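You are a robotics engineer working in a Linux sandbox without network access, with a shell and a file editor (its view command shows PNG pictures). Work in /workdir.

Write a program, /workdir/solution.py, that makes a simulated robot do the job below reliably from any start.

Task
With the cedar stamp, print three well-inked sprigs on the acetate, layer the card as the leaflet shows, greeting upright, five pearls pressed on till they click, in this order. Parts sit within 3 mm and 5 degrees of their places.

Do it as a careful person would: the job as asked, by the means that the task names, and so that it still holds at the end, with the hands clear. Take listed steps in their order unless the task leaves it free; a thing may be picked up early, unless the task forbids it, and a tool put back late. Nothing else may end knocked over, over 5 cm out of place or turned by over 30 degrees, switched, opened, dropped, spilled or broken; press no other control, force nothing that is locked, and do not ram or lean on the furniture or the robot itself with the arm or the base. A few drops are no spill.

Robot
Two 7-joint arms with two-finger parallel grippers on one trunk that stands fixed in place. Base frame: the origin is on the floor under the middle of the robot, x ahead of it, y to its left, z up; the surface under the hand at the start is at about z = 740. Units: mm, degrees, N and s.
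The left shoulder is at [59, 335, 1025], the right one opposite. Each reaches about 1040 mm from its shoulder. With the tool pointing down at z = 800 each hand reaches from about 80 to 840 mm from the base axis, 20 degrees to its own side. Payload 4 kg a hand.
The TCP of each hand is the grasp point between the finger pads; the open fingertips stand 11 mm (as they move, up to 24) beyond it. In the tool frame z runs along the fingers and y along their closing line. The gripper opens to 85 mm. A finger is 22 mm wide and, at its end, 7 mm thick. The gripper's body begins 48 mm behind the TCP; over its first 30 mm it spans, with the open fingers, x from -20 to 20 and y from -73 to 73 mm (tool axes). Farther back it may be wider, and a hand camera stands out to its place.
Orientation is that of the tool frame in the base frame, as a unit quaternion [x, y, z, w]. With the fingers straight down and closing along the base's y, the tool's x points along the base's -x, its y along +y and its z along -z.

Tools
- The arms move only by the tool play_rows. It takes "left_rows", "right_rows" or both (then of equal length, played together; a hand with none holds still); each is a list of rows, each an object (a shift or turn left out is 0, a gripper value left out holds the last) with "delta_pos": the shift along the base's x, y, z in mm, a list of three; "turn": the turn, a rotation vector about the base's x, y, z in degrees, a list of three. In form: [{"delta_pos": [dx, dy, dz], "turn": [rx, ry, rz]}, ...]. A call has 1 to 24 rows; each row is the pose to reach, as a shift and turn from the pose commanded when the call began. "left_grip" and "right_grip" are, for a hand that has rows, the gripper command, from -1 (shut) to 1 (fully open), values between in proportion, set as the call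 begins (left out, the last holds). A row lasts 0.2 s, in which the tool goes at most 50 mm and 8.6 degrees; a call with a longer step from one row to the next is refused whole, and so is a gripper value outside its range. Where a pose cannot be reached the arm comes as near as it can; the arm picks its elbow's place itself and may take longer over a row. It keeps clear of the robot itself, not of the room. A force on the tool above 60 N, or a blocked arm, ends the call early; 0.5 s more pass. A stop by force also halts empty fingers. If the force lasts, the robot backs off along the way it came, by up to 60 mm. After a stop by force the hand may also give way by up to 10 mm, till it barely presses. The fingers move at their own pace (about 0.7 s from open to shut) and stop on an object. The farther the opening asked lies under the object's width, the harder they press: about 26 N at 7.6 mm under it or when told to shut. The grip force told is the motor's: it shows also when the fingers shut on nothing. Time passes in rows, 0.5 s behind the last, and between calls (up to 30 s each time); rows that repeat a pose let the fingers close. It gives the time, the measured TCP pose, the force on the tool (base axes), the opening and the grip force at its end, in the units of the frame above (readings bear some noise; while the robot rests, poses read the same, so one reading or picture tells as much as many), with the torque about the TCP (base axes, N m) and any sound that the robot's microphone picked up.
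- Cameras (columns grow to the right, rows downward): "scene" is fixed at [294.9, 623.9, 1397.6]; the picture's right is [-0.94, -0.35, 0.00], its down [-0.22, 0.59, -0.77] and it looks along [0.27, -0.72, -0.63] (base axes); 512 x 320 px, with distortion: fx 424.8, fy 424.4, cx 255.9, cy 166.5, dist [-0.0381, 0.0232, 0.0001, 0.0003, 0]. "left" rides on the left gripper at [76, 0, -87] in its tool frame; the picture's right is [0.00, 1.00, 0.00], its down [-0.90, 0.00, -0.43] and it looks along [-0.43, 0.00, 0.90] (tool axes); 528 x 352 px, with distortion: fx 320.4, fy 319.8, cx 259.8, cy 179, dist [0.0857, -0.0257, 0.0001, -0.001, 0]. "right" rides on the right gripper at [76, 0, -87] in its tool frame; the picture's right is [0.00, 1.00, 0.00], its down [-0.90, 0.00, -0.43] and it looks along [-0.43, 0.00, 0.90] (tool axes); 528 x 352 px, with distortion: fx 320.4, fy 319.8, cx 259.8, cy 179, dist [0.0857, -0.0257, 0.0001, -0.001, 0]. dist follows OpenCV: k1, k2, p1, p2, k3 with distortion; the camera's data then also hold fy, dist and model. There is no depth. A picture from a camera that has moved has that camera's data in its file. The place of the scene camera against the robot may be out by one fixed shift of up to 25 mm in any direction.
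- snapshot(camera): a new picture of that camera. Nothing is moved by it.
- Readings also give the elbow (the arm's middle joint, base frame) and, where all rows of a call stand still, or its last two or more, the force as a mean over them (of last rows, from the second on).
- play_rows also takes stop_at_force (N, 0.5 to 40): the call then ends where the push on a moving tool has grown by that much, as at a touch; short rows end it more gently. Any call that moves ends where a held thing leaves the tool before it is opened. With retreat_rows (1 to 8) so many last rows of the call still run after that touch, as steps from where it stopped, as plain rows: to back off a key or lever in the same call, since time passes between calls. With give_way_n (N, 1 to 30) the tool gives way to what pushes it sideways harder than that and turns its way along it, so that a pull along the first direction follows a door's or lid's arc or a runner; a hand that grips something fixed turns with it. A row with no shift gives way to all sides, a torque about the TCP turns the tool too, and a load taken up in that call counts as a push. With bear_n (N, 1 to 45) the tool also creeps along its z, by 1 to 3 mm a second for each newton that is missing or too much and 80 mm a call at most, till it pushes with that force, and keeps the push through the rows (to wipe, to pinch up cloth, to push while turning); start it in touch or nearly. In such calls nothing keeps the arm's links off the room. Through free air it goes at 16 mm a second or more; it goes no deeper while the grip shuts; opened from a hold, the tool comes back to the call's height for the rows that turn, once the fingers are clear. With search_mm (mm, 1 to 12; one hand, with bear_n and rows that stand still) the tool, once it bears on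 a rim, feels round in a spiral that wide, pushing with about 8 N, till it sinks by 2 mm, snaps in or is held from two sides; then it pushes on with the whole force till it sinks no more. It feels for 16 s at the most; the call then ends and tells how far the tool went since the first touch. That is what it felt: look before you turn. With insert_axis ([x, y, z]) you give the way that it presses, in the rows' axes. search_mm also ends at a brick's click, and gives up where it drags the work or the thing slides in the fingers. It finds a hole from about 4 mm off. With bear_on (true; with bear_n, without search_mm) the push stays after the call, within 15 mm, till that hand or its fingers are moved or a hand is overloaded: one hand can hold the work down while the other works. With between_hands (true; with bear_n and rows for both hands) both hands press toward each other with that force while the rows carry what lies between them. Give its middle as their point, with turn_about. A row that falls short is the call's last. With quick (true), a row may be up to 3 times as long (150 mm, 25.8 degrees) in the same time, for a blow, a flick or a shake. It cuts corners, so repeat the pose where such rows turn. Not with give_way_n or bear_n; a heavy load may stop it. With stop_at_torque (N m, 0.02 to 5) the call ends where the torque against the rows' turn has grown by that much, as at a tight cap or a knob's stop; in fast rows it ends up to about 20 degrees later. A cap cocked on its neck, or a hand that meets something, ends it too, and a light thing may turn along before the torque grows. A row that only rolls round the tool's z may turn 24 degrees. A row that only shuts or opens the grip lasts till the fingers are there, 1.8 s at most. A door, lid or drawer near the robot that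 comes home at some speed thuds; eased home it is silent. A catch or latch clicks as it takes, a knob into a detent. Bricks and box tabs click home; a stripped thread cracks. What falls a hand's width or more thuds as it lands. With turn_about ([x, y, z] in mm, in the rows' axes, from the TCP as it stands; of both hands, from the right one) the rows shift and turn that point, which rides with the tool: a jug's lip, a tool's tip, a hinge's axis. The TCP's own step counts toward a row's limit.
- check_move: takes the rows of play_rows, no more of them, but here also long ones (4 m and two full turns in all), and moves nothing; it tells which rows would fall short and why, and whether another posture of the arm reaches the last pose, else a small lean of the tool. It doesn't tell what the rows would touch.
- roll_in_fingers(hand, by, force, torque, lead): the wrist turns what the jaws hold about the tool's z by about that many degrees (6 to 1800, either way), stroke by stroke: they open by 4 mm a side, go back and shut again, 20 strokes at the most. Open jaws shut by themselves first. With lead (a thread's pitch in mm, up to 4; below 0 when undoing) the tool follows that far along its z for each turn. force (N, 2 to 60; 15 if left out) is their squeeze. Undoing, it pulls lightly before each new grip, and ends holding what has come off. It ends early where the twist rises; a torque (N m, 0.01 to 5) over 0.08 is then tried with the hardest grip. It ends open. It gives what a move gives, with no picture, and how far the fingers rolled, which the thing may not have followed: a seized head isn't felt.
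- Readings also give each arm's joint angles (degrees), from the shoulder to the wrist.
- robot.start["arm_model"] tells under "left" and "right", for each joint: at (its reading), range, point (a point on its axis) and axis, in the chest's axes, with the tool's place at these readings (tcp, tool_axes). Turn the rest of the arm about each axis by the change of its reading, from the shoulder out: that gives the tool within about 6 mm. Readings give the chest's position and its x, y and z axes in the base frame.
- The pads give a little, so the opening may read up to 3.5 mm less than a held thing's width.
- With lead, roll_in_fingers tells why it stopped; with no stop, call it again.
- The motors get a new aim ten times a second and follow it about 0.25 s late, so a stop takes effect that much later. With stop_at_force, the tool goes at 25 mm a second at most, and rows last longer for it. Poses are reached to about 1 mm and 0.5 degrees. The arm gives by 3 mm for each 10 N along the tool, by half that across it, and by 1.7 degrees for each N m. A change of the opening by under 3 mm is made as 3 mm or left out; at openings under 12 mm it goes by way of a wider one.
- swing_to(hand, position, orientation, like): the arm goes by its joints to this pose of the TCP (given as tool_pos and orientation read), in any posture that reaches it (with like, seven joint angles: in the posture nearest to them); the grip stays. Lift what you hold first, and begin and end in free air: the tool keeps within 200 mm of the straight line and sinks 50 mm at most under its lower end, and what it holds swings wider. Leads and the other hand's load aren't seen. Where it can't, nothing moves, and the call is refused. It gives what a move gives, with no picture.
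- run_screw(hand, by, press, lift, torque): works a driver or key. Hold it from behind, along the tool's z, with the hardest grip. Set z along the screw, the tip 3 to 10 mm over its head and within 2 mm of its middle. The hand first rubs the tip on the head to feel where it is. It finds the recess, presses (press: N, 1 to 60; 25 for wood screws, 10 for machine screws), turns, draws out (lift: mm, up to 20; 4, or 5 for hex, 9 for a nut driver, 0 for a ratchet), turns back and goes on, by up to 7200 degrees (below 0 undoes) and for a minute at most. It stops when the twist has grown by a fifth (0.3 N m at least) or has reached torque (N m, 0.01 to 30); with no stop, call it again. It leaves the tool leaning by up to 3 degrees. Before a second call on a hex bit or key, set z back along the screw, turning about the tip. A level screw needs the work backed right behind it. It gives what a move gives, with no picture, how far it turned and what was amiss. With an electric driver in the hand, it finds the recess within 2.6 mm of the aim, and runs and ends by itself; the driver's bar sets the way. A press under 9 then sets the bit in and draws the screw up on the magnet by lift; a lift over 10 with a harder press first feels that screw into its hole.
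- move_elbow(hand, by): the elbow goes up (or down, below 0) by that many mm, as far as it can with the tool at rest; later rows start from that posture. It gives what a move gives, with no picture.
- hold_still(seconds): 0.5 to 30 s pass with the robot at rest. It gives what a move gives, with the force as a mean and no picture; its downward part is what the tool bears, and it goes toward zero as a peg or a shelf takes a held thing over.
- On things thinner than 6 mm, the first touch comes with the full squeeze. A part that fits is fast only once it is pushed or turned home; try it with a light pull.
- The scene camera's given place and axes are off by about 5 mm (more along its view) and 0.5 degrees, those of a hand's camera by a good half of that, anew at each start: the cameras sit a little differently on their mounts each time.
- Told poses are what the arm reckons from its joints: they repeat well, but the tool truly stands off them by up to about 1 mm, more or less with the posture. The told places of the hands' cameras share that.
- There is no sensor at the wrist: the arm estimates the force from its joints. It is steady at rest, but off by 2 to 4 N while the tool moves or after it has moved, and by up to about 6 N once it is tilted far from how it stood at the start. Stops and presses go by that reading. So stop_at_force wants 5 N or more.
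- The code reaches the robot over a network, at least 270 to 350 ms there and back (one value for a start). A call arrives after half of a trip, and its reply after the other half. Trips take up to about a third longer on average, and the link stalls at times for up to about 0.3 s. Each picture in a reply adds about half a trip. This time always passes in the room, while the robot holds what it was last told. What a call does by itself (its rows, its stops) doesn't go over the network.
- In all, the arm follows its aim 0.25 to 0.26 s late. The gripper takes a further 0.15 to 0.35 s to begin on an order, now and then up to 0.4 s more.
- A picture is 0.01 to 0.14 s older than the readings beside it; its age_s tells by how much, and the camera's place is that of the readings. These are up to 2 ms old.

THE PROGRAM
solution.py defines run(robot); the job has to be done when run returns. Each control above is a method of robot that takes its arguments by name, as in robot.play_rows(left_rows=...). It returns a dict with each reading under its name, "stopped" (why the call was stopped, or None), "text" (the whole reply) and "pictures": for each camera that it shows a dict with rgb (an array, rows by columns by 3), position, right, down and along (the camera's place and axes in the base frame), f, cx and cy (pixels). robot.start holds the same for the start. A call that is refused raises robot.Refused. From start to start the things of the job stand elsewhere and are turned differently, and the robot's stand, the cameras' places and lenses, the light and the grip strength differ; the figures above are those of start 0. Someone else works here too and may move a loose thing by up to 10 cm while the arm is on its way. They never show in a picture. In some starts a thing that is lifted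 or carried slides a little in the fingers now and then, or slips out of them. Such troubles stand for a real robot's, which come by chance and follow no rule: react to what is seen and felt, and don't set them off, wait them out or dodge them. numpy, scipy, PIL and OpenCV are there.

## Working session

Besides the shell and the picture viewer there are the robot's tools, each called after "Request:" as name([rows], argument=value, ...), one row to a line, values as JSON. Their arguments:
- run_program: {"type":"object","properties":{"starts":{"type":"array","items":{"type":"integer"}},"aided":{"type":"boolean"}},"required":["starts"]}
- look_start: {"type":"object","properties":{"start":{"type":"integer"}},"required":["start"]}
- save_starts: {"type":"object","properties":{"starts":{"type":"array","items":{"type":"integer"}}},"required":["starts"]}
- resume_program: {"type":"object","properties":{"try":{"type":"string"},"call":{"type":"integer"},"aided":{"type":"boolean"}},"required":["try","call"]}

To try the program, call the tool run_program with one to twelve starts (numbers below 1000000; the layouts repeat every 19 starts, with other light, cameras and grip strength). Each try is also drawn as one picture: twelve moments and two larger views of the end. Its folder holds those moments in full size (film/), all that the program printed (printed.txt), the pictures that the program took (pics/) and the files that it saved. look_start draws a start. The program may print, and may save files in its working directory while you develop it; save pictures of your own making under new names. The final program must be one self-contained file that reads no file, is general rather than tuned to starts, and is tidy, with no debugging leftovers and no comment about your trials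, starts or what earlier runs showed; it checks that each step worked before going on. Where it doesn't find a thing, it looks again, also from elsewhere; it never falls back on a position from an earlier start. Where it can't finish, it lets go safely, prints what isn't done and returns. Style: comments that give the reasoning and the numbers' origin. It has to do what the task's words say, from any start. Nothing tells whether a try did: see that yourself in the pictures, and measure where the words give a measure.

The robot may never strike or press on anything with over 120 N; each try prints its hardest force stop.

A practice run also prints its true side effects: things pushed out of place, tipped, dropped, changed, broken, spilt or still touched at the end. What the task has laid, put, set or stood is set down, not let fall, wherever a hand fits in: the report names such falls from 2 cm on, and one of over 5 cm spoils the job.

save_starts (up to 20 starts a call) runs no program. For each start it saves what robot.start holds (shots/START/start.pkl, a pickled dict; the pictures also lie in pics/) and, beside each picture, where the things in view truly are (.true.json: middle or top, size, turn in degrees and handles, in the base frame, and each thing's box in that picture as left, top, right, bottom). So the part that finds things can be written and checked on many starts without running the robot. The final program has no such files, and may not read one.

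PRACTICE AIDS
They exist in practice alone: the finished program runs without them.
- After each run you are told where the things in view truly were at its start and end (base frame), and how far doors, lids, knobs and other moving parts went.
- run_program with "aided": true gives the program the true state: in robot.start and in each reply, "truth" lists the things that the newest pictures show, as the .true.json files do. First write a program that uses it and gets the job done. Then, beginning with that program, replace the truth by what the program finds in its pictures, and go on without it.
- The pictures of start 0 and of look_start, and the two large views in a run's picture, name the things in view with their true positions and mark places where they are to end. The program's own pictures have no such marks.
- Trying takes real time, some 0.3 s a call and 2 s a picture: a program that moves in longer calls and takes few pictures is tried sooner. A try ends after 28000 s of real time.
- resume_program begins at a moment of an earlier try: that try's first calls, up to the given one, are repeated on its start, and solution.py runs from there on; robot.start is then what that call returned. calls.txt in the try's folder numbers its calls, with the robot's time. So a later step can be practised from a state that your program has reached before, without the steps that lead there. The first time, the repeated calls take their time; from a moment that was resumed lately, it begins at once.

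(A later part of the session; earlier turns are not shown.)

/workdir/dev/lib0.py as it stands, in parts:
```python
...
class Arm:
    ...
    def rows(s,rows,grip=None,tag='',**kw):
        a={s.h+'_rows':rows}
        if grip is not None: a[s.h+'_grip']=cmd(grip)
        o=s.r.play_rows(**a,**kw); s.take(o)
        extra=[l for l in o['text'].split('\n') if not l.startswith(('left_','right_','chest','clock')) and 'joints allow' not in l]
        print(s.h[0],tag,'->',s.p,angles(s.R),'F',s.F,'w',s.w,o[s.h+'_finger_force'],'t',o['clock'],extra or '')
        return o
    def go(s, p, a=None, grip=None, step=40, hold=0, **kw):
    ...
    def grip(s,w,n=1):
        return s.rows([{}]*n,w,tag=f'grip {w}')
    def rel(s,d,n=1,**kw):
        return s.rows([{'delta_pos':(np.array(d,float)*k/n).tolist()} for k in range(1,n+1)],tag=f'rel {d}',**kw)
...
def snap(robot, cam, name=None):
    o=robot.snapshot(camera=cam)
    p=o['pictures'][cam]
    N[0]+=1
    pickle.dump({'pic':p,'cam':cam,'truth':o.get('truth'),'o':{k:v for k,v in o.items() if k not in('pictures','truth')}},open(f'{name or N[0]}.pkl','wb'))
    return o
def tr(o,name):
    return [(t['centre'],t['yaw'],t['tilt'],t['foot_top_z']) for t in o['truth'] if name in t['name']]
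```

Request:
run_program(starts=[0], aided=true)

```text
start 0: the program crashed; ended at 173 s after 107 calls; force stops 0; side effects: none; picture: runs/003_start0/film.png
truly, at the start (base frame, mm): cedar stamp middle [670.0, 165.0, 758.0], turned -90.0 degrees; framed acetate window middle [540.0, 110.0, 750.0], turned -90.0 degrees; red ribbon band middle [660.0, -290.0, 757.0], turned -90.0 degrees; green spacer band middle [738.0, -290.0, 757.0], turned -90.0 degrees; gold card frame middle [540.0, -290.0, 757.0], turned -90.0 degrees; cream greeting band middle [495.0, -90.0, 757.0], turned -90.0 degrees; white holly band middle [742.0, -90.0, 761.0], turned -90.0 degrees; large red pearl middle [740.0, 40.0, 754.0], turned -90.0 degrees; large red pearl middle [675.0, 40.0, 754.0], turned -90.0 degrees; large red pearl middle [740.0, 98.0, 754.0], turned -90.0 degrees; large red pearl middle [675.0, 98.0, 754.0], turned -90.0 degrees; large red pearl middle [720.0, 294.0, 748.0], turned 62.0 degrees; music paper card back middle [620.0, -90.0, 764.0], turned -90.0 degrees; card project board middle [620.0, -90.0, 755.0], turned -90.0 degrees; green ink pad middle [565.0, 290.0, 748.0], turned -90.0 degrees
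truly, at the end (base frame, mm): cedar stamp middle [670.0, 165.0, 758.0], turned -90.0 degrees; framed acetate window middle [540.0, 110.0, 750.0], turned -90.0 degrees; red ribbon band middle [660.0, -290.0, 757.0], turned -90.0 degrees; green spacer band middle [738.0, -290.0, 757.0], turned -90.0 degrees; gold card frame middle [540.0, -290.0, 757.0], turned -90.0 degrees; cream greeting band middle [495.0, -90.0, 757.0], turned -90.0 degrees; white holly band middle [742.0, -90.0, 761.0], turned -90.0 degrees; large red pearl middle [740.0, 40.0, 754.0], turned -90.0 degrees; large red pearl middle [675.0, 40.0, 754.0], turned -90.0 degrees; large red pearl middle [740.0, 98.0, 754.0], turned -90.0 degrees; large red pearl middle [675.0, 98.0, 754.0], turned -90.0 degrees; large red pearl middle [720.0, 294.0, 748.0], turned 62.0 degrees; green ink pad middle [565.0, 290.0, 748.0], turned -90.0 degrees; music paper card back middle [620.0, -90.0, 764.0], turned -90.0 degrees; red napkin middle [564.0, -545.0, 757.0], its own corners [[629.0, -448.0, 745.0], [587.0, -514.0, 740.0], [487.0, -640.0, 741.0], [609.0, -533.0, 778.0]], 28% lying open; card project board middle [620.0, -90.0, 755.0], turned -90.0 degrees
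[540. 110. 850.] [0. 0. 0.] -> [540.4 109.1 850.3] [ 0.11 -0.11  0.11] F [ 0.7 -0.9 -0.6] w 85.3 0.0 t 148.2 
l rel [0, 0, 60] -> [540.5 110.  910.2] [0.11 0.   0.11] F [ 1.4  1.  -0.2] w 85.3 0.0 t 150.0 
l go [540. 110. 880.] [90.  0.  0.] -> [540.2 108.9 880.3] [89.84 -0.08 -0.08] F [0.6 0.4 1.2] w 85.3 0.1 t 153.2 
l go [540. 110. 850.] [90.  0.  0.] -> [539.7 110.6 849.6] [89.84 -0.08 -0.08] F [ 1.2 -0.7  0.1] w 85.3 0.1 t 154.6 
l rel [0, 0, 60] -> [539.4 111.4 909.8] [89.92 -0.08 -0.24] F [0.4 0.7 0. ] w 85.3 0.1 t 156.3 
l go [670. 165. 880.] [90.  0.  0.] -> [670.1 164.5 879. ] [89.84 -0.24  0.08] F [ 0.9  1.8 -1.6] w 85.3 0.0 t 158.0 
l go [670. 165. 810.] [90.  0.  0.] -> [669.6 164.6 810.5] [90.32  0.24 -0.08] F [ 1.5  0.1 -1.4] w 85.3 0.1 t 159.6 
l rel [0, 0, 60] -> [669.8 164.4 870.8] [90.32  0.24 -0.08] F [-0.2  1.  -0.5] w 85.3 0.1 t 161.3 
l go [660. 165. 880.] [ 0. 40.  0.] -> [659.9 164.6 879.9] [-0.38 40.13  0.38] F [-0.7 -0.6 -1.2] w 85.3 0.1 t 165.3 
l go [660. 165. 800.] [ 0. 40.  0.] -> [660.6 165.5 800.5] [ 0.19 39.99 -0.19] F [ 1.  -0.3 -1.2] w 85.3 0.0 t 167.1 
l rel [0, 0, 60] -> [660.3 166.  859.7] [ 0.14 39.99 -0.05] F [ 1.1 -0.1 -2.3] w 85.3 0.1 t 168.9 
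l go [665.15 178.   869.85] [135.  40.   0.] -> [663.9 174.7 867.1] [100.82  39.79   0.14] F [ 1.5  0.4 -1.9] w 85.3 0.1 t 172.9 ['left hand out of reach, approached as far as the arm can: row 14 (row 14: joint 4, 6 at its end (1 is at the shoulder); short by 1.0 mm and 4.0 degrees)']
Traceback (most recent call last):
  File "solution.py", line 76, in run
    L.go([p[0],p[1],880],a); L.go(p,a,hold=2); snap(robot,'left',f'c{k}'); k+=1; L.rel([0,0,60],2)
    ~~~~^^^^^^^^^^^^^^^^^^^
  File "solution.py", line 30, in go
    return s.go(p,a,grip,step,hold,**kw)
           ~~~~^^^^^^^^^^^^^^^^^^^^^^^^^
  File "solution.py", line 37, in go
    return s.rows(rows,grip,tag=f'go {p} {a}',**kw)
           ~~~~~~^^^^^^^^^^^^^^^^^^^^^^^^^^^^^^^^^^
  File "solution.py", line 20, in rows
    o=s.r.play_rows(**a,**kw); s.take(o)
Refused: row 1 steps farther than a row can; nothing moved
```

```bash
cd /workdir; head -72 runs/003_start0/printed.txt | cut -c1-330 | grep -v "rel \[0, 0, 20\]"
```

```text
{'stopped': None, 'text': 'right hand would fall short: row 2 (row 2: joint 4 at its end (1 is at the shoulder); short by 97.0 mm and 0.0 degrees; no clear posture reaches the last pose from here; it does with the tool turned by [21.0, -21.0, 0.0] degrees about the base axes)', 'right hand would fall short': 'row 2 (row 2: joint
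{'stopped': None, 'text': 'every row is in reach', 'every row is in reach': '', 'truth': [{'name': 'cedar stamp', 'centre': [670.0, 165.0, 758.0], 'size': [40.0, 36.0, 24.0], 'yaw': -90.0, 'tilt': 0, 'foot_top_z': [746.0, 770.0]}, {'name': 'framed acetate window', 'centre': [540.0, 110.0, 750.0], 'size': [135.0, 135.0, 9.0], 'ya
l go [ 450.  420. 1050.] [20.  0.  0.] -> [ 450.   419.2 1049.7] [20.04  0.11 -0.02] F [ 0.9 -0.3 -1.3] w 85.3 0.0 t 3.2 
r go [ 560. -190.  830.] [0. 0. 0.] -> [ 559.3 -189.4  829.6] [ 0.   -0.23  0.  ] F [-0.2 -0.3  1.5] w 85.3 0.1 t 5.2 
r go [ 715. -190.  800.] [-90.   0.   0.] -> [ 715.4 -190.2  800.3] [-89.84   0.24  -0.08] F [-1.7  0.3  0.9] w 85.3 0.0 t 9.0 
r go [ 715. -190.  765.] [-90.   0.   0.] -> [ 716.4 -189.9  765.5] [-90.32   0.16   0.16] F [-1.6  0.6  0.6] w 85.3 0.0 t 10.9 
r rel [0, 0, -14] -> [ 716.1 -189.8  756.7] [-90.32   0.08   0.08] F [-1.   0.2  2. ] w 85.3 0.3 t 14.7 ["stopped in row 14 (right hand): the force on the tool changed by as much as was asked; the commanded pose now lies on the row's line, as far along as the tool got"]
   still [ 716.1 -189.8  756.8] [-1.2  0.1  1.7]
r rel [0, 0, 1] -> [ 715.2 -190.1  756.8] [-90.41   0.16   0.16] F [0.8 0.4 0.7] w 85.3 0.0 t 17.9 
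r rel [0, 0, 1] -> [ 715.1 -190.1  757.6] [-90.32   0.24   0.08] F [ 0.4 -0.4  0.5] w 85.3 0.1 t 19.0 
r go [ 715. -190.  800.] [-90.   0.   0.] -> [ 715.2 -189.9  800.2] [-89.84  -0.32  -0.16] F [-0.9  0.8  1.2] w 60.5 0.0 t 22.0 
r go [ 715. -190.  775.] [-90.   0.   0.] -> [ 714.6 -190.2  774.6] [-89.84   0.16  -0.  ] F [-0.6  0.   0.2] w 59.8 0.0 t 23.2 
r rel [0, 0, -14] -> [ 714.6 -189.7  764.6] [-89.84   0.16  -0.  ] F [-0.8  0.7  3.5] w 60.5 0.2 t 26.9 ["stopped in row 14 (right hand): the force on the tool changed by as much as was asked; the commanded pose now lies on the row's line, as far along as the tool got"]
   still [ 714.6 -189.6  764.6] [-0.9  0.8  3.3]
r rel [0, 0, 1] -> [ 714.5 -189.6  765.7] [-89.84   0.16  -0.  ] F [-0.7  0.8  2.1] w 60.5 0.1 t 29.5 
r rel [0, 0, 1] -> [ 714.6 -189.7  766.8] [-89.84   0.16  -0.  ] F [-0.7  0.8  1.5] w 60.5 0.2 t 30.5 
r go [ 715. -190.  800.] [-90.   0.   0.] -> [ 715.6 -189.9  800.2] [-89.84   0.16  -0.  ] F [-1.   0.3  0.3] w 42.5 0.0 t 33.4 
r go [ 715. -190.  775.] [-90.   0.   0.] -> [ 715.9 -190.   774.7] [-90.16  -0.32  -0.  ] F [-0.8  0.4  2. ] w 42.5 0.1 t 34.4 
r rel [0, 0, -14] -> [ 714.9 -190.2  768.1] [-90.16  -0.32  -0.  ] F [-0.8  1.2  2.8] w 42.5 0.4 t 37.6 ["stopped in row 12 (right hand): the force on the tool changed by as much as was asked; the commanded pose now lies on the row's line, as far along as the tool got"]
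   still [ 714.9 -190.2  768.1] [-0.9  1.2  2.3]
r rel [0, 0, 1] -> [ 715.1 -190.2  768.9] [-90.16  -0.32  -0.  ] F [-1.2  1.   1.4] w 42.5 0.1 t 40.0 
r rel [0, 0, 1] -> [ 714.9 -190.   770.2] [-90.16  -0.32  -0.  ] F [-1.8  1.4  1.4] w 42.5 0.0 t 41.1 
r go [ 715. -190.  800.] [-90.   0.   0.] -> [ 715.3 -189.7  799.6] [-90.16   0.08   0.24] F [-0.4  0.3  1.5] w 30.3 0.0 t 44.1 
r go [ 715. -190.  775.] [-90.   0.   0.] -> [ 714.6 -189.7  774.8] [-90.16   0.24  -0.08] F [-0.8  0.4  0.7] w 30.3 0.1 t 45.3 
r rel [0, 0, -14] -> [ 714.3 -189.8  769.4] [-90.16   0.24  -0.08] F [-0.4  0.5  2.4] w 29.9 0.1 t 48.6 ["stopped in row 12 (right hand): the force on the tool changed by as much as was asked; the commanded pose now lies on the row's line, as far along as the tool got"]
   still [ 714.5 -189.8  769.4] [0.  0.6 1.8]
r rel [0, 0, 1] -> [ 714.4 -190.   770.5] [-90.16   0.24  -0.08] F [0.1 0.  0.9] w 30.3 0.0 t 51.1 
r rel [0, 0, 1] -> [ 714.2 -190.   771.6] [-90.16   0.16   0.  ] F [-0.7 -0.4  0.3] w 30.3 0.1 t 52.2 
r go [ 715. -190.  800.] [-90.   0.   0.] -> [ 714.7 -189.7  799.7] [-89.84  -0.08  -0.08] F [-0.2 -0.6  0.4] w 20.4 0.1 t 55.1 
r go [ 715. -190.  775.] [-90.   0.   0.] -> [ 715.  -190.6  775.4] [-89.84  -0.08  -0.08] F [-0.8  0.2  0.3] w 20.4 0.0 t 56.1 
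r rel [0, 0, -14] -> [ 714.8 -190.5  770. ] [-89.84  -0.08  -0.08] F [-1.   0.2  2.6] w 20.1 0.0 t 58.8 ["stopped in row 9 (right hand): the force on the tool changed by as much as was asked; the commanded pose now lies on the row's line, as far along as the tool got"]
   still [ 714.9 -190.5  770. ] [-1.2  0.2  2. ]
r rel [0, 0, 1] -> [ 714.8 -190.7  771.2] [-89.84  -0.08  -0.08] F [-0.8 -0.2  1.4] w 20.4 0.0 t 61.3 
r rel [0, 0, 1] -> [ 715.  -190.7  772.2] [-89.84  -0.08  -0.08] F [-1.4 -0.8  0.9] w 20.4 0.0 t 62.3 
r go [ 715. -190.  800.] [-90.   0.   0.] -> [ 714.5 -189.4  800.1] [-90.32  -0.08  -0.08] F [0.3 0.2 1.2] w 0.0 19.6 t 65.2 
r go [ 715. -190.  775.] [-90.   0.   0.] -> [ 715.9 -189.9  775.2] [-89.84   0.32  -0.  ] F [-0.7 -1.   0.1] w 0.0 19.0 t 66.4 
r rel [0, 0, -14] -> [ 715.4 -190.   769.8] [-89.84   0.32  -0.  ] F [0.3 0.  2. ] w 0.0 15.9 t 69.1 ["stopped in row 10 (right hand): the force on the tool changed by as much as was asked; the commanded pose now lies on the row's line, as far along as the tool got"]
   still [ 715.5 -190.   769.8] [0.2 0.  1.7]
r rel [0, 0, 1] -> [ 715.5 -190.   771. ] [-89.84   0.24   0.08] F [ 0.  -0.4  1. ] w 0.0 20.0 t 71.6 
r rel [0, 0, 1] -> [ 715.6 -189.8  772. ] [-89.84   0.24   0.08] F [-0.6  0.1  1.3] w 0.0 19.7 t 72.7 
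r go [620. -90. 860.] [-90.   0.   0.] -> [619.2 -89.7 860.2] [-90.     0.08  -0.08] F [-0.7 -0.3  0.2] w 85.3 0.1 t 75.5 
r rel [0.3, 0, 0] -> [619.8 -90.  859.5] [-90.    -0.08  -0.24] F [-1.1 -0.6  0.9] w 85.3 0.1 t 76.6 
r rel [0.3, 0, 0] -> [619.9 -90.  859.6] [-90.    -0.08  -0.24] F [-1.1 -0.6  0.9] w 85.3 0.1 t 77.6 
r rel [0.3, 0, 0] -> [621.  -89.3 859.5] [-90.    -0.08  -0.24] F [-1.5 -0.5  0.4] w 85.3 0.1 t 78.7 
r rel [-0.3, 0, 0] -> [621.  -89.3 859.7] [-90.    -0.08  -0.24] F [-1.4 -0.5  0.4] w 85.3 0.0 t 79.7 
r rel [-0.3, 0, 0] -> [619.9 -89.7 860. ] [-90.    -0.08  -0.24] F [-0.6  1.1  0.9] w 85.3 0.0 t 80.8 
r rel [0, 0.5, 0] -> [619.9 -89.7 859.8] [-90.    -0.08  -0.24] F [-0.6  1.   0.9] w 85.3 0.1 t 81.8 
r rel [0, 0.5, 0] -> [620.3 -88.3 859.6] [-89.92  -0.08  -0.24] F [-0.9 -0.3  0.3] w 85.3 0.0 t 82.8 
r rel [0, -0.5, 0] -> [619.8 -89.9 859.7] [-90.    -0.08  -0.24] F [-0.3  0.3 -0.2] w 85.3 0.0 t 83.8 
r rel [0, -0.5, 0] -> [619.7 -89.8 859.5] [-89.92  -0.08  -0.24] F [-0.3  0.3 -0.3] w 85.3 0.1 t 84.9 
r rel [0, 0, 0.5] -> [619.7 -89.8 859.6] [-89.92  -0.08  -0.24] F [-0.3  0.3 -0.3] w 85.3 0.0 t 85.9 
r rel [0, 0, -0.5] -> [619.7 -89.8 859.6] [-89.92  -0.08  -0.24] F [-0.3  0.4 -0.3] w 85.3 0.0 t 86.9 
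r rel [0, 0, 0] -> [619.7 -89.8 859.6] [-89.92  -0.08  -0.24] F [-0.3  0.3 -0.3] w 85.3 0.0 t 88.0 
r go [620. -90. 860.] [0. 0. 0.] -> [620.2 -90.  860.6] [-0.23  0.11  0.23] F [0.7 0.  0. ] w 85.3 0.2 t 91.7 
r go [620. -90. 860.] [-90.   0.   0.] -> [620.1 -89.9 860.1] [-90.16   0.    -0.16] F [0.5 0.2 0.8] w 85.3 0.0 t 95.8 
r go [620. -90. 860.] [-180.    0.    0.] -> [620.2 -90.  859.7] [-179.77   -0.23    0.  ] F [-0.5  0.5  1.8] w 85.3 0.0 t 100.0 
r go [620. -90. 860.] [-270.    0.    0.] -> [619.9 -90.4 859.8] [90.   -0.    0.16] F [ 0.1  0.2 -0.6] w 85.3 0.1 t 104.1 
r go [600. -90. 900.] [-135.   10.    0.] -> [600.1 -89.6 899.9] [-134.88   10.2    -0.26] F [-1.7 -0.7  0. ] w 85.3 0.0 t 109.6 
r go [600. -90. 830.] [-45. -10.   0.] -> [599.9 -89.8 829.7] [-45.44 -10.17   0.22] F [-1.6  0.4  0.1] w 85.3 0.1 t 113.9 
r go [ 540. -146.  810.] [ 0. 35.  0.] -> [ 539.8 -146.1  810.5] [ 0.39 35.02 -0.48] F [-1.   0.7  0.3] w 85.3 0.0 t 118.3 
r go [ 650. -146.  810.] [ 0. 35.  0.] -> [ 650.4 -145.8  809.7] [ 0.18 34.91 -0.18] F [-2.4  1.6  0.6] w 85.3 0.1 t 120.9 
r go [ 560. -290.  880.] [0. 0. 0.] -> [ 559.9 -290.4  880.9] [-0.23  0.34  0.12] F [-1.   0.1  0.6] w 85.3 0.3 t 124.1 
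r go [ 560. -290.  860.] [0. 0. 0.] -> [ 560.2 -289.8  858.8] [0.34 0.   0.23] F [-1.7 -0.3  0.4] w 85.3 0.2 t 125.5 
r go [ 690. -290.  880.] [0. 0. 0.] -> [ 689.6 -290.4  880.2] [-0.23 -0.46  0.11] F [-1.8 -0.6  0.4] w 85.3 0.0 t 127.6 
r go [ 690. -290.  850.] [0. 0. 0.] -> [ 689.8 -290.1  850.3] [-0.23  0.46 -0.34] F [-0.6  0.8  0.5] w 85.3 0.1 t 129.0 
r go [510. -90. 880.] [0. 0. 0.] -> [510.2 -90.  880.6] [ 0.34 -0.11  0.11] F [-0.1 -1.2  0.4] w 85.3 0.0 t 131.8 
```

```bash
cd /workdir; python3 - <<'E'
import pickle,cv2,numpy as np
def ld(k): return pickle.load(open(f'/workdir/runs/003_start0/c{k}.pkl','rb'))['pic']['rgb'][::-1,::-1,::-1]
ims=[cv2.resize(np.ascontiguousarray(ld(k)),None,fx=1.5,fy=1.5,interpolation=cv2.INTER_CUBIC) for k in (6,7,14,15)]
cv2.imwrite('/workdir/pics/a.png',np.vstack([np.hstack(ims[:2]),np.hstack(ims[2:])]))
E
```

```text
(no output)
```

View /workdir/pics/a.png

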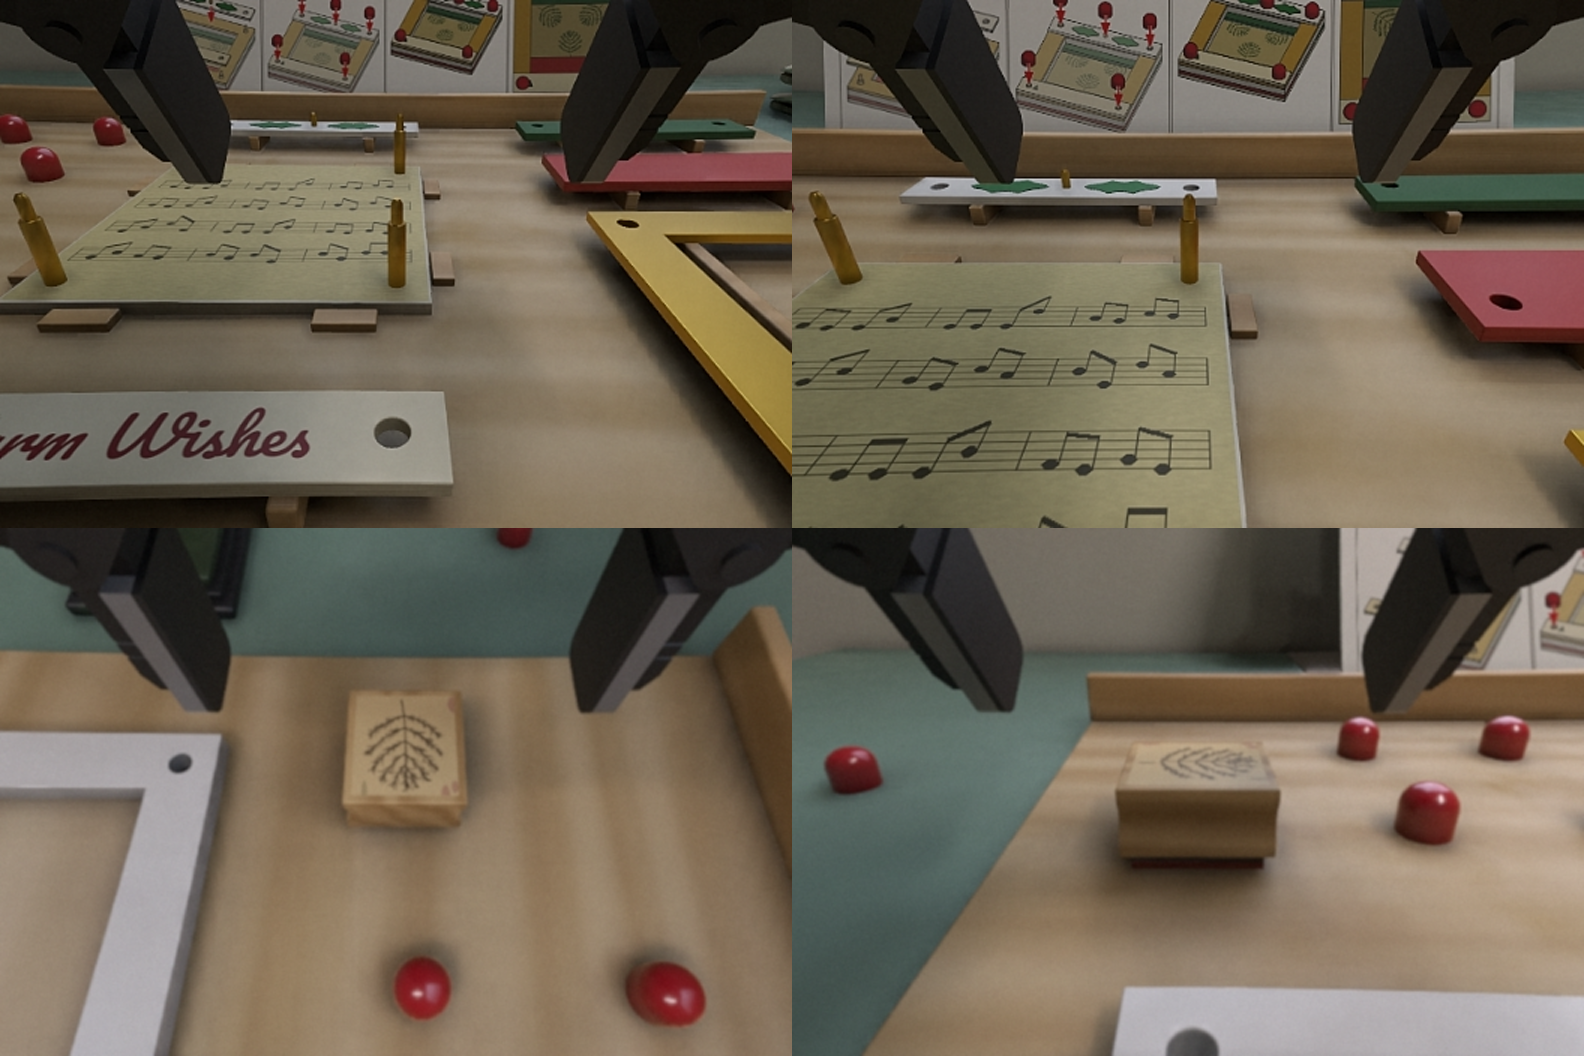

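```bash
cd /workdir; cat > dev/v0.py <<'E'
import numpy as np, cv2, pickle
from scipy.spatial.transform import Rotation as Rot
from scipy.optimize import least_squares
np.set_printoptions(suppress=True,precision=2,linewidth=160)
class View:
    def __init__(s,pic,mount=None):
        s.rgb=pic['rgb']; s.img=pic['rgb'].astype(np.float32)
        s.R0=Rot.from_matrix(np.array([pic['right'],pic['down'],pic['along']]).T).as_matrix(); s.t0=np.array(pic['position'],float)
        s.f=np.array([pic['f'],pic.get('fy',pic['f'])]); s.c=np.array([pic['cx'],pic['cy']]); s.k=np.array(pic.get('dist',[0]*5),float)
        s.set(np.zeros(6) if mount is None else mount)
    def set(s,m):
        s.t=s.t0+s.R0@m[:3]; s.R=s.R0@Rot.from_rotvec(m[3:6],degrees=True).as_matrix()
    def project(s,P):
        q=(np.asarray(P,float)-s.t)@s.R
        x,y=q[...,0]/q[...,2],q[...,1]/q[...,2]; r=x*x+y*y; k1,k2,p1,p2,k3=s.k
        g=1+r*(k1+r*(k2+r*k3))
        u=np.stack([x*g+2*p1*x*y+p2*(r+2*x*x),y*g+p1*(r+2*y*y)+2*p2*x*y],-1)*s.f+s.c
        u[(q[...,2]<1)|(r>1.6)]=-1e4
        return u
    def ortho(s,x0,x1,y0,y1,z,res):
        # as seen from the robot: far is up, left is left
        xs=np.arange(x1,x0,-res); ys=np.arange(y1,y0,-res)
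        X,Y=np.meshgrid(xs,ys,indexing='ij')
        u=s.project(np.stack([X,Y,np.full_like(X,z)],-1)).astype(np.float32)
        return cv2.remap(s.rgb,u[...,0],u[...,1],cv2.INTER_CUBIC)
def load(f,m=None): 
    d=pickle.load(open(f,'rb')); v=View(d['pic'],m); v.d=d; return v
E
cat > dev/m1.py <<'E'
import sys; sys.path.insert(0,'dev')
from v0 import *
# bundle adjust on card back outline
V=[load(f'runs/003_start0/c{k}.pkl') for k in (0,1,2,3,4,5,7,10,11)]
def card(h,z,x,y,a):
    s=np.linspace(-60,60,25); P=[];N=[]
    for n in ([1,0],[0,1],[-1,0],[0,-1]):
        n=np.array(n); t=np.array([-n[1],n[0]])
        P+= [n*h+t*k for k in s]; N+=[n]*len(s)
    c,sn=np.cos(np.radians(a)),np.sin(np.radians(a)); R=np.array([[c,-sn],[sn,c]])
    P=np.array(P)@R.T+[x,y]; N=np.array(N)@R.T
    return np.c_[P,np.full(len(P),z)],np.c_[N,np.zeros(len(N))]
ims=[]
for v in V[:4]:
    ims.append(v.ortho(540,700,-170,-10,750,0.25))
cv2.imwrite('pics/a.png',np.vstack([np.hstack(ims[:2]),np.hstack(ims[2:])])[...,::-1])
E
python3 dev/m1.py
```

```text
(no output)
```

View /workdir/pics/a.png

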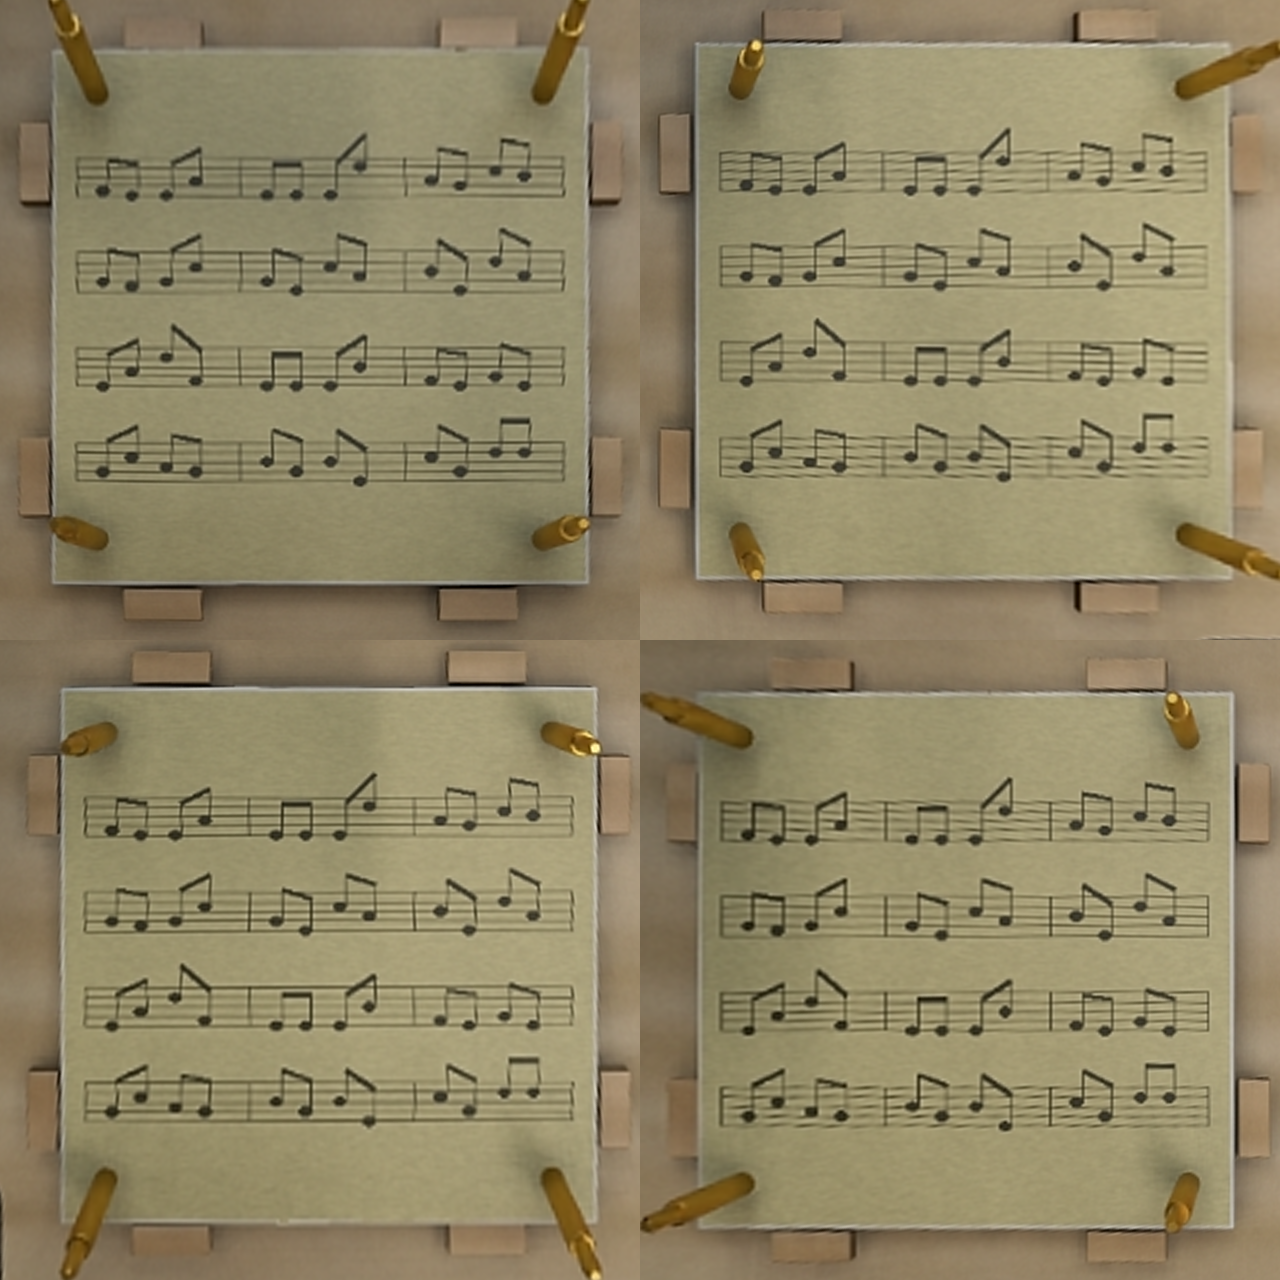

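```bash
cd /workdir; cat > dev/m2.py <<'E'
import sys; sys.path.insert(0,'dev')
from v0 import *
v=load('runs/002_start0/leaf4.pkl')
# corners in the 1.5x rotated montage (x-792,y-528)
c=np.array([[1137,708],[1297,708],[1294,864],[1139,866]],float)-[792,528]
u=np.array([527,351])-((c+0.5)/1.5-0.5)
K=np.array([[v.f[0],0,v.c[0]],[0,v.f[1],v.c[1]],[0,0,1]])
n=cv2.undistortPoints(u[:,None],K,v.k)[:,0]
S=5; m=10
dst=np.array([[0,0],[135,0],[135,135],[0,135]])*S+m*S
H=cv2.getPerspectiveTransform(dst.astype('f4'),n.astype('f4'))
g=np.stack(np.meshgrid(np.arange(155*S),np.arange(155*S)),-1).reshape(-1,1,2).astype('f4')
q=cv2.perspectiveTransform(g,H)[:,0]
uv=cv2.projectPoints(np.c_[q,np.ones(len(q))],np.zeros(3),np.zeros(3),K,v.k)[0].reshape(155*S,155*S,2).astype('f4')
a=np.clip(cv2.remap(v.rgb,uv[...,0],uv[...,1],cv2.INTER_CUBIC)*2.0,0,255).astype('u1')
for k in range(-60,61,10):
    p=int((77.5+k)*S)
    for j in range(-60,61,10): cv2.circle(a,(p,int((77.5+j)*S)),1 if (k or j) else 3,(0,0,255),-1)
b=load('runs/003_start0/c14.pkl').ortho(670-38.75,670+38.75,165-38.75,165+38.75,770,0.1)
cv2.imwrite('pics/a.png',np.hstack([a,b[:775,:775]])[...,::-1])
E
python3 dev/m2.py
```

```text
(no output)
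```

View /workdir/pics/a.png

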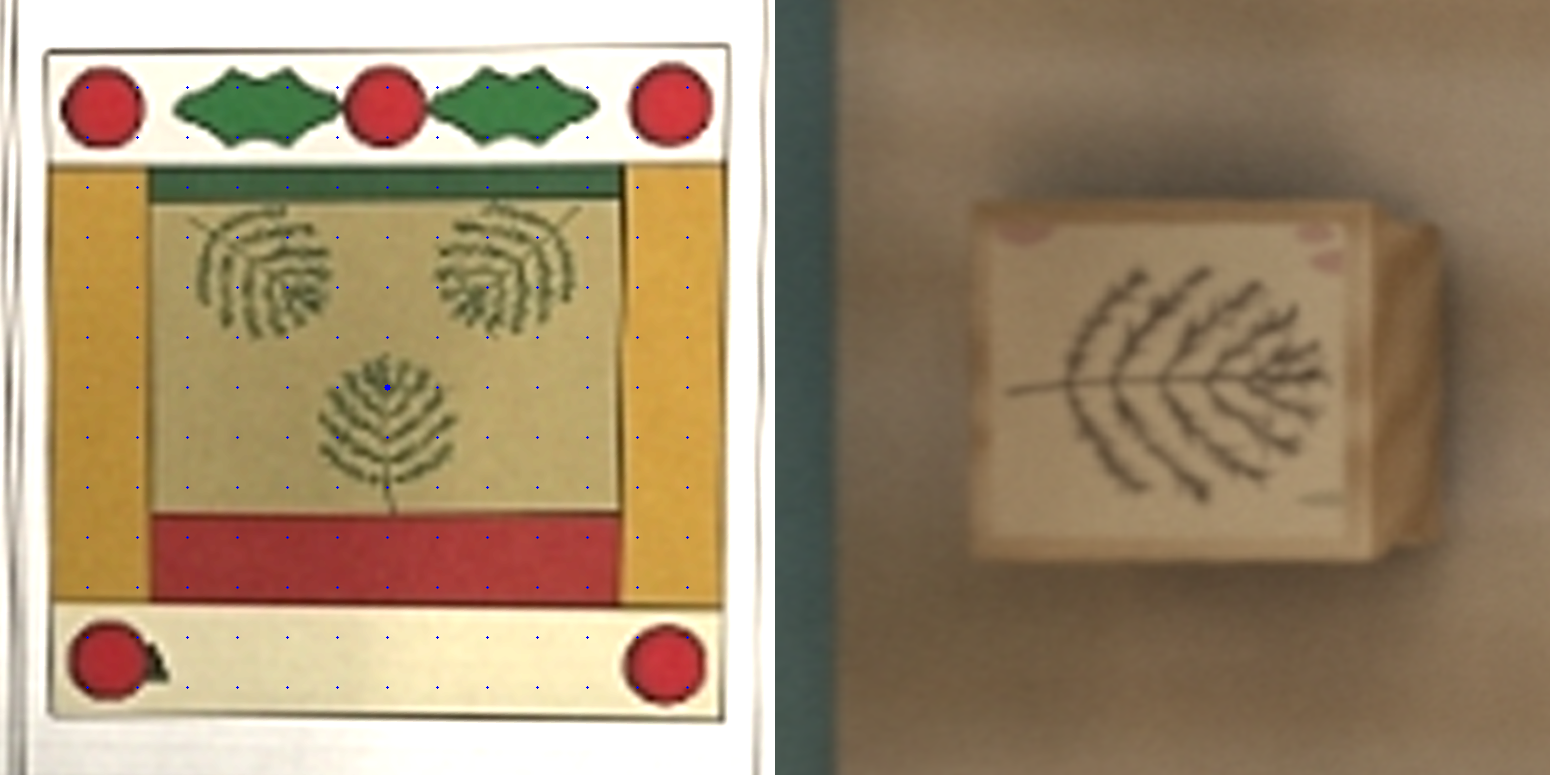

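```bash
cd /workdir; cat dev/lib0.py > solution.py; cat >> solution.py <<'E'
def press(A,x,y,z,f,n,yaw=None):
    A.go([x,y,815],None if yaw is None else [yaw]); A.go([x,y,z+4],hold=1)
    A.rel([0,0,-12],12,stop_at_force=5)
    A.rows([{}]*n,tag=f'bear {f}',bear_n=f)
    A.rel([0,0,35],3)
def run(robot):
    L=Arm(robot,'left'); R=Arm(robot,'right')
    R.go([450,-420,1000],[-20])
    L.go([670,165,830],[90],grip=60)
    L.go([670,165,780],hold=1); L.grip(0); L.go([670,165,815]); o=snap(robot,'left','held'); print(tr(o,'stamp'))
    for k,(dx,dy,fi,fp,n) in enumerate([(23,23,5,5,5),(23,-23,12,12,8),(-23,23,25,25,10),(-23,-23,0,12,8)]):
        if fi: press(L,565,290,789,fi,n)
        press(L,540+dx,110+dy,782,fp,n)
        L.go([540,180,830]); o=snap(robot,'left',f'p{k}'); print(tr(o,'stamp'),tr(o,'acet'),tr(o,'ink'))
    L.go([670,165,815]); L.go([670,165,784]); L.rel([0,0,-10],10,stop_at_force=5); L.grip(60); L.rel([0,0,40],2)
    L.go([540,130,820],[0],grip=85); snap(robot,'left','end')
    L.go([450,420,1000],[20])
    R.go([540,0,900],[-90]);R.go([540,110,820],[-90]); snap(robot,'right','endr')
E
```

```text
(no output)
```

Request:
run_program(starts=[0], aided=true)

```text
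start 0: the program ran to its end; ended at 105 s after 60 calls; force stops 0; side effects: none; picture: runs/004_start0/film.png
truly, at the start (base frame, mm): cedar stamp middle [670.0, 165.0, 758.0], turned -90.0 degrees; framed acetate window middle [540.0, 110.0, 750.0], turned -90.0 degrees; red ribbon band middle [660.0, -290.0, 757.0], turned -90.0 degrees; green spacer band middle [738.0, -290.0, 757.0], turned -90.0 degrees; gold card frame middle [540.0, -290.0, 757.0], turned -90.0 degrees; cream greeting band middle [495.0, -90.0, 757.0], turned -90.0 degrees; white holly band middle [742.0, -90.0, 761.0], turned -90.0 degrees; large red pearl middle [740.0, 40.0, 754.0], turned -90.0 degrees; large red pearl middle [675.0, 40.0, 754.0], turned -90.0 degrees; large red pearl middle [740.0, 98.0, 754.0], turned -90.0 degrees; large red pearl middle [675.0, 98.0, 754.0], turned -90.0 degrees; large red pearl middle [720.0, 294.0, 748.0], turned 62.0 degrees; music paper card back middle [620.0, -90.0, 764.0], turned -90.0 degrees; card project board middle [620.0, -90.0, 755.0], turned -90.0 degrees; green ink pad middle [565.0, 290.0, 748.0], turned -90.0 degrees
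truly, at the end (base frame, mm): cedar stamp middle [669.0, 164.0, 758.0], turned -90.0 degrees; framed acetate window middle [540.0, 110.0, 750.0], turned -90.0 degrees; red ribbon band middle [660.0, -290.0, 757.0], turned -90.0 degrees; gold card frame middle [540.0, -290.0, 757.0], turned -90.0 degrees; cream greeting band middle [495.0, -90.0, 757.0], turned -90.0 degrees; white holly band middle [742.0, -90.0, 761.0], turned -90.0 degrees; large red pearl middle [675.0, 40.0, 754.0], turned -90.0 degrees; large red pearl middle [675.0, 98.0, 754.0], turned -90.0 degrees; large red pearl middle [720.0, 294.0, 748.0], turned 62.0 degrees; green ink pad middle [566.0, 290.0, 748.0], turned -90.0 degrees; music paper card back middle [620.0, -90.0, 764.0], turned -90.0 degrees; card project board middle [620.0, -90.0, 755.0], turned -90.0 degrees
ded pose now lies on the row's line, as far along as the tool got"]
l bear 25 -> [517.5 133.4 777.8] [90.    0.08  0.41] F [-5.8  2.9 24.7] w 36.0 25.5 t 68.8 
l rel [0, 0, 35] -> [516.9 133.4 799.3] [90.   -0.    0.32] F [ 0.2  0.6 -0.8] w 36.0 26.0 t 70.3 
l go [540. 180. 830.] [90.  0.  0.] -> [540.  180.1 830. ] [90.   -0.41 -0.08] F [-0.3 -0.3  0.5] w 36.0 25.3 t 71.6 
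[([539.0, 180.0, 811.0], -90.0, 1, [799.0, 824.0])] [([540.0, 110.0, 750.0], -90.0, 0, [746.0, 755.0])] [([566.0, 290.0, 748.0], -90.0, 0, [740.0, 755.0])]
l go [517.  87. 815.] [90.  0.  0.] -> [517.3  88.  814.2] [90.16  0.32 -0.16] F [ 1.6 -0.4 -1.1] w 36.0 25.9 t 73.5 
l go [517.  87. 786.] [90.  0.  0.] -> [517.   86.4 786.3] [90.   -0.08  0.08] F [ 0.6  0.9 -1.6] w 36.0 25.8 t 74.8 
l rel [0, 0, -12] -> [517.4  86.  777.8] [90.   -0.08  0.24] F [ 1.1 -0.2  0.5] w 36.0 25.5 t 78.1 ["stopped in row 12 (left hand): the force on the tool changed by as much as was asked; the commanded pose now lies on the row's line, as far along as the tool got"]
l bear 12 -> [517.5  85.9 777.7] [90.08  0.    0.16] F [-1.6  1.   9.7] w 36.0 25.9 t 80.6 
l rel [0, 0, 35] -> [516.7  86.8 806.2] [90.   -0.08  0.24] F [ 1.6  0.4 -0.1] w 36.0 25.4 t 82.0 
l go [540. 180. 830.] [90.  0.  0.] -> [539.9 179.3 830.5] [90.   -0.16  0.16] F [ 0.3  0.9 -0.2] w 36.0 25.9 t 83.4 
[([539.0, 179.0, 812.0], -90.0, 0, [799.0, 824.0])] [([540.0, 110.0, 750.0], -90.0, 0, [746.0, 755.0])] [([566.0, 290.0, 748.0], -90.0, 0, [740.0, 755.0])]
l go [670. 165. 815.] [90.  0.  0.] -> [670.1 164.7 814.2] [90.08  0.16 -0.16] F [0.7 0.1 0. ] w 36.0 25.7 t 85.6 
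l go [670. 165. 784.] [90.  0.  0.] -> [671.2 164.7 785.6] [90.08  0.16 -0.49] F [ 0.9 -0.3  1. ] w 36.0 25.1 t 86.7 
l rel [0, 0, -10] -> [670.3 165.  776.8] [90.08  0.08 -0.24] F [1.3 0.  2. ] w 36.0 25.0 t 89.6 
l grip 60 -> [670.  164.9 773.6] [90.08  0.08 -0.24] F [ 0.4  0.6 -0.8] w 59.8 0.1 t 91.2 
l rel [0, 0, 40] -> [670.3 164.8 814.4] [90.08 -0.   -0.32] F [ 1.2  0.3 -2.3] w 59.8 0.0 t 92.4 
l go [540. 130. 820.] [0. 0. 0.] -> [540.1 131.  819.9] [-0.23 -0.11  0.11] F [ 1.6  0.6 -0.6] w 84.7 0.0 t 95.8 
l go [ 450.  420. 1000.] [20.  0.  0.] -> [ 449.5  419.7 1000.4] [19.92  0.13  0.09] F [1.1 0.6 0. ] w 84.7 0.0 t 99.1 
r go [540.   0. 900.] [-90.   0.   0.] -> [540.2   0.3 899.3] [-90.16   0.49  -0.16] F [-2.2  0.9  0.9] w 85.3 0.1 t 102.4 
r go [540. 110. 820.] [-90.   0.   0.] -> [540.4 110.6 820.7] [-89.68  -0.24   0.08] F [-1.3  0.1  1.4] w 85.3 0.2 t 104.0
```

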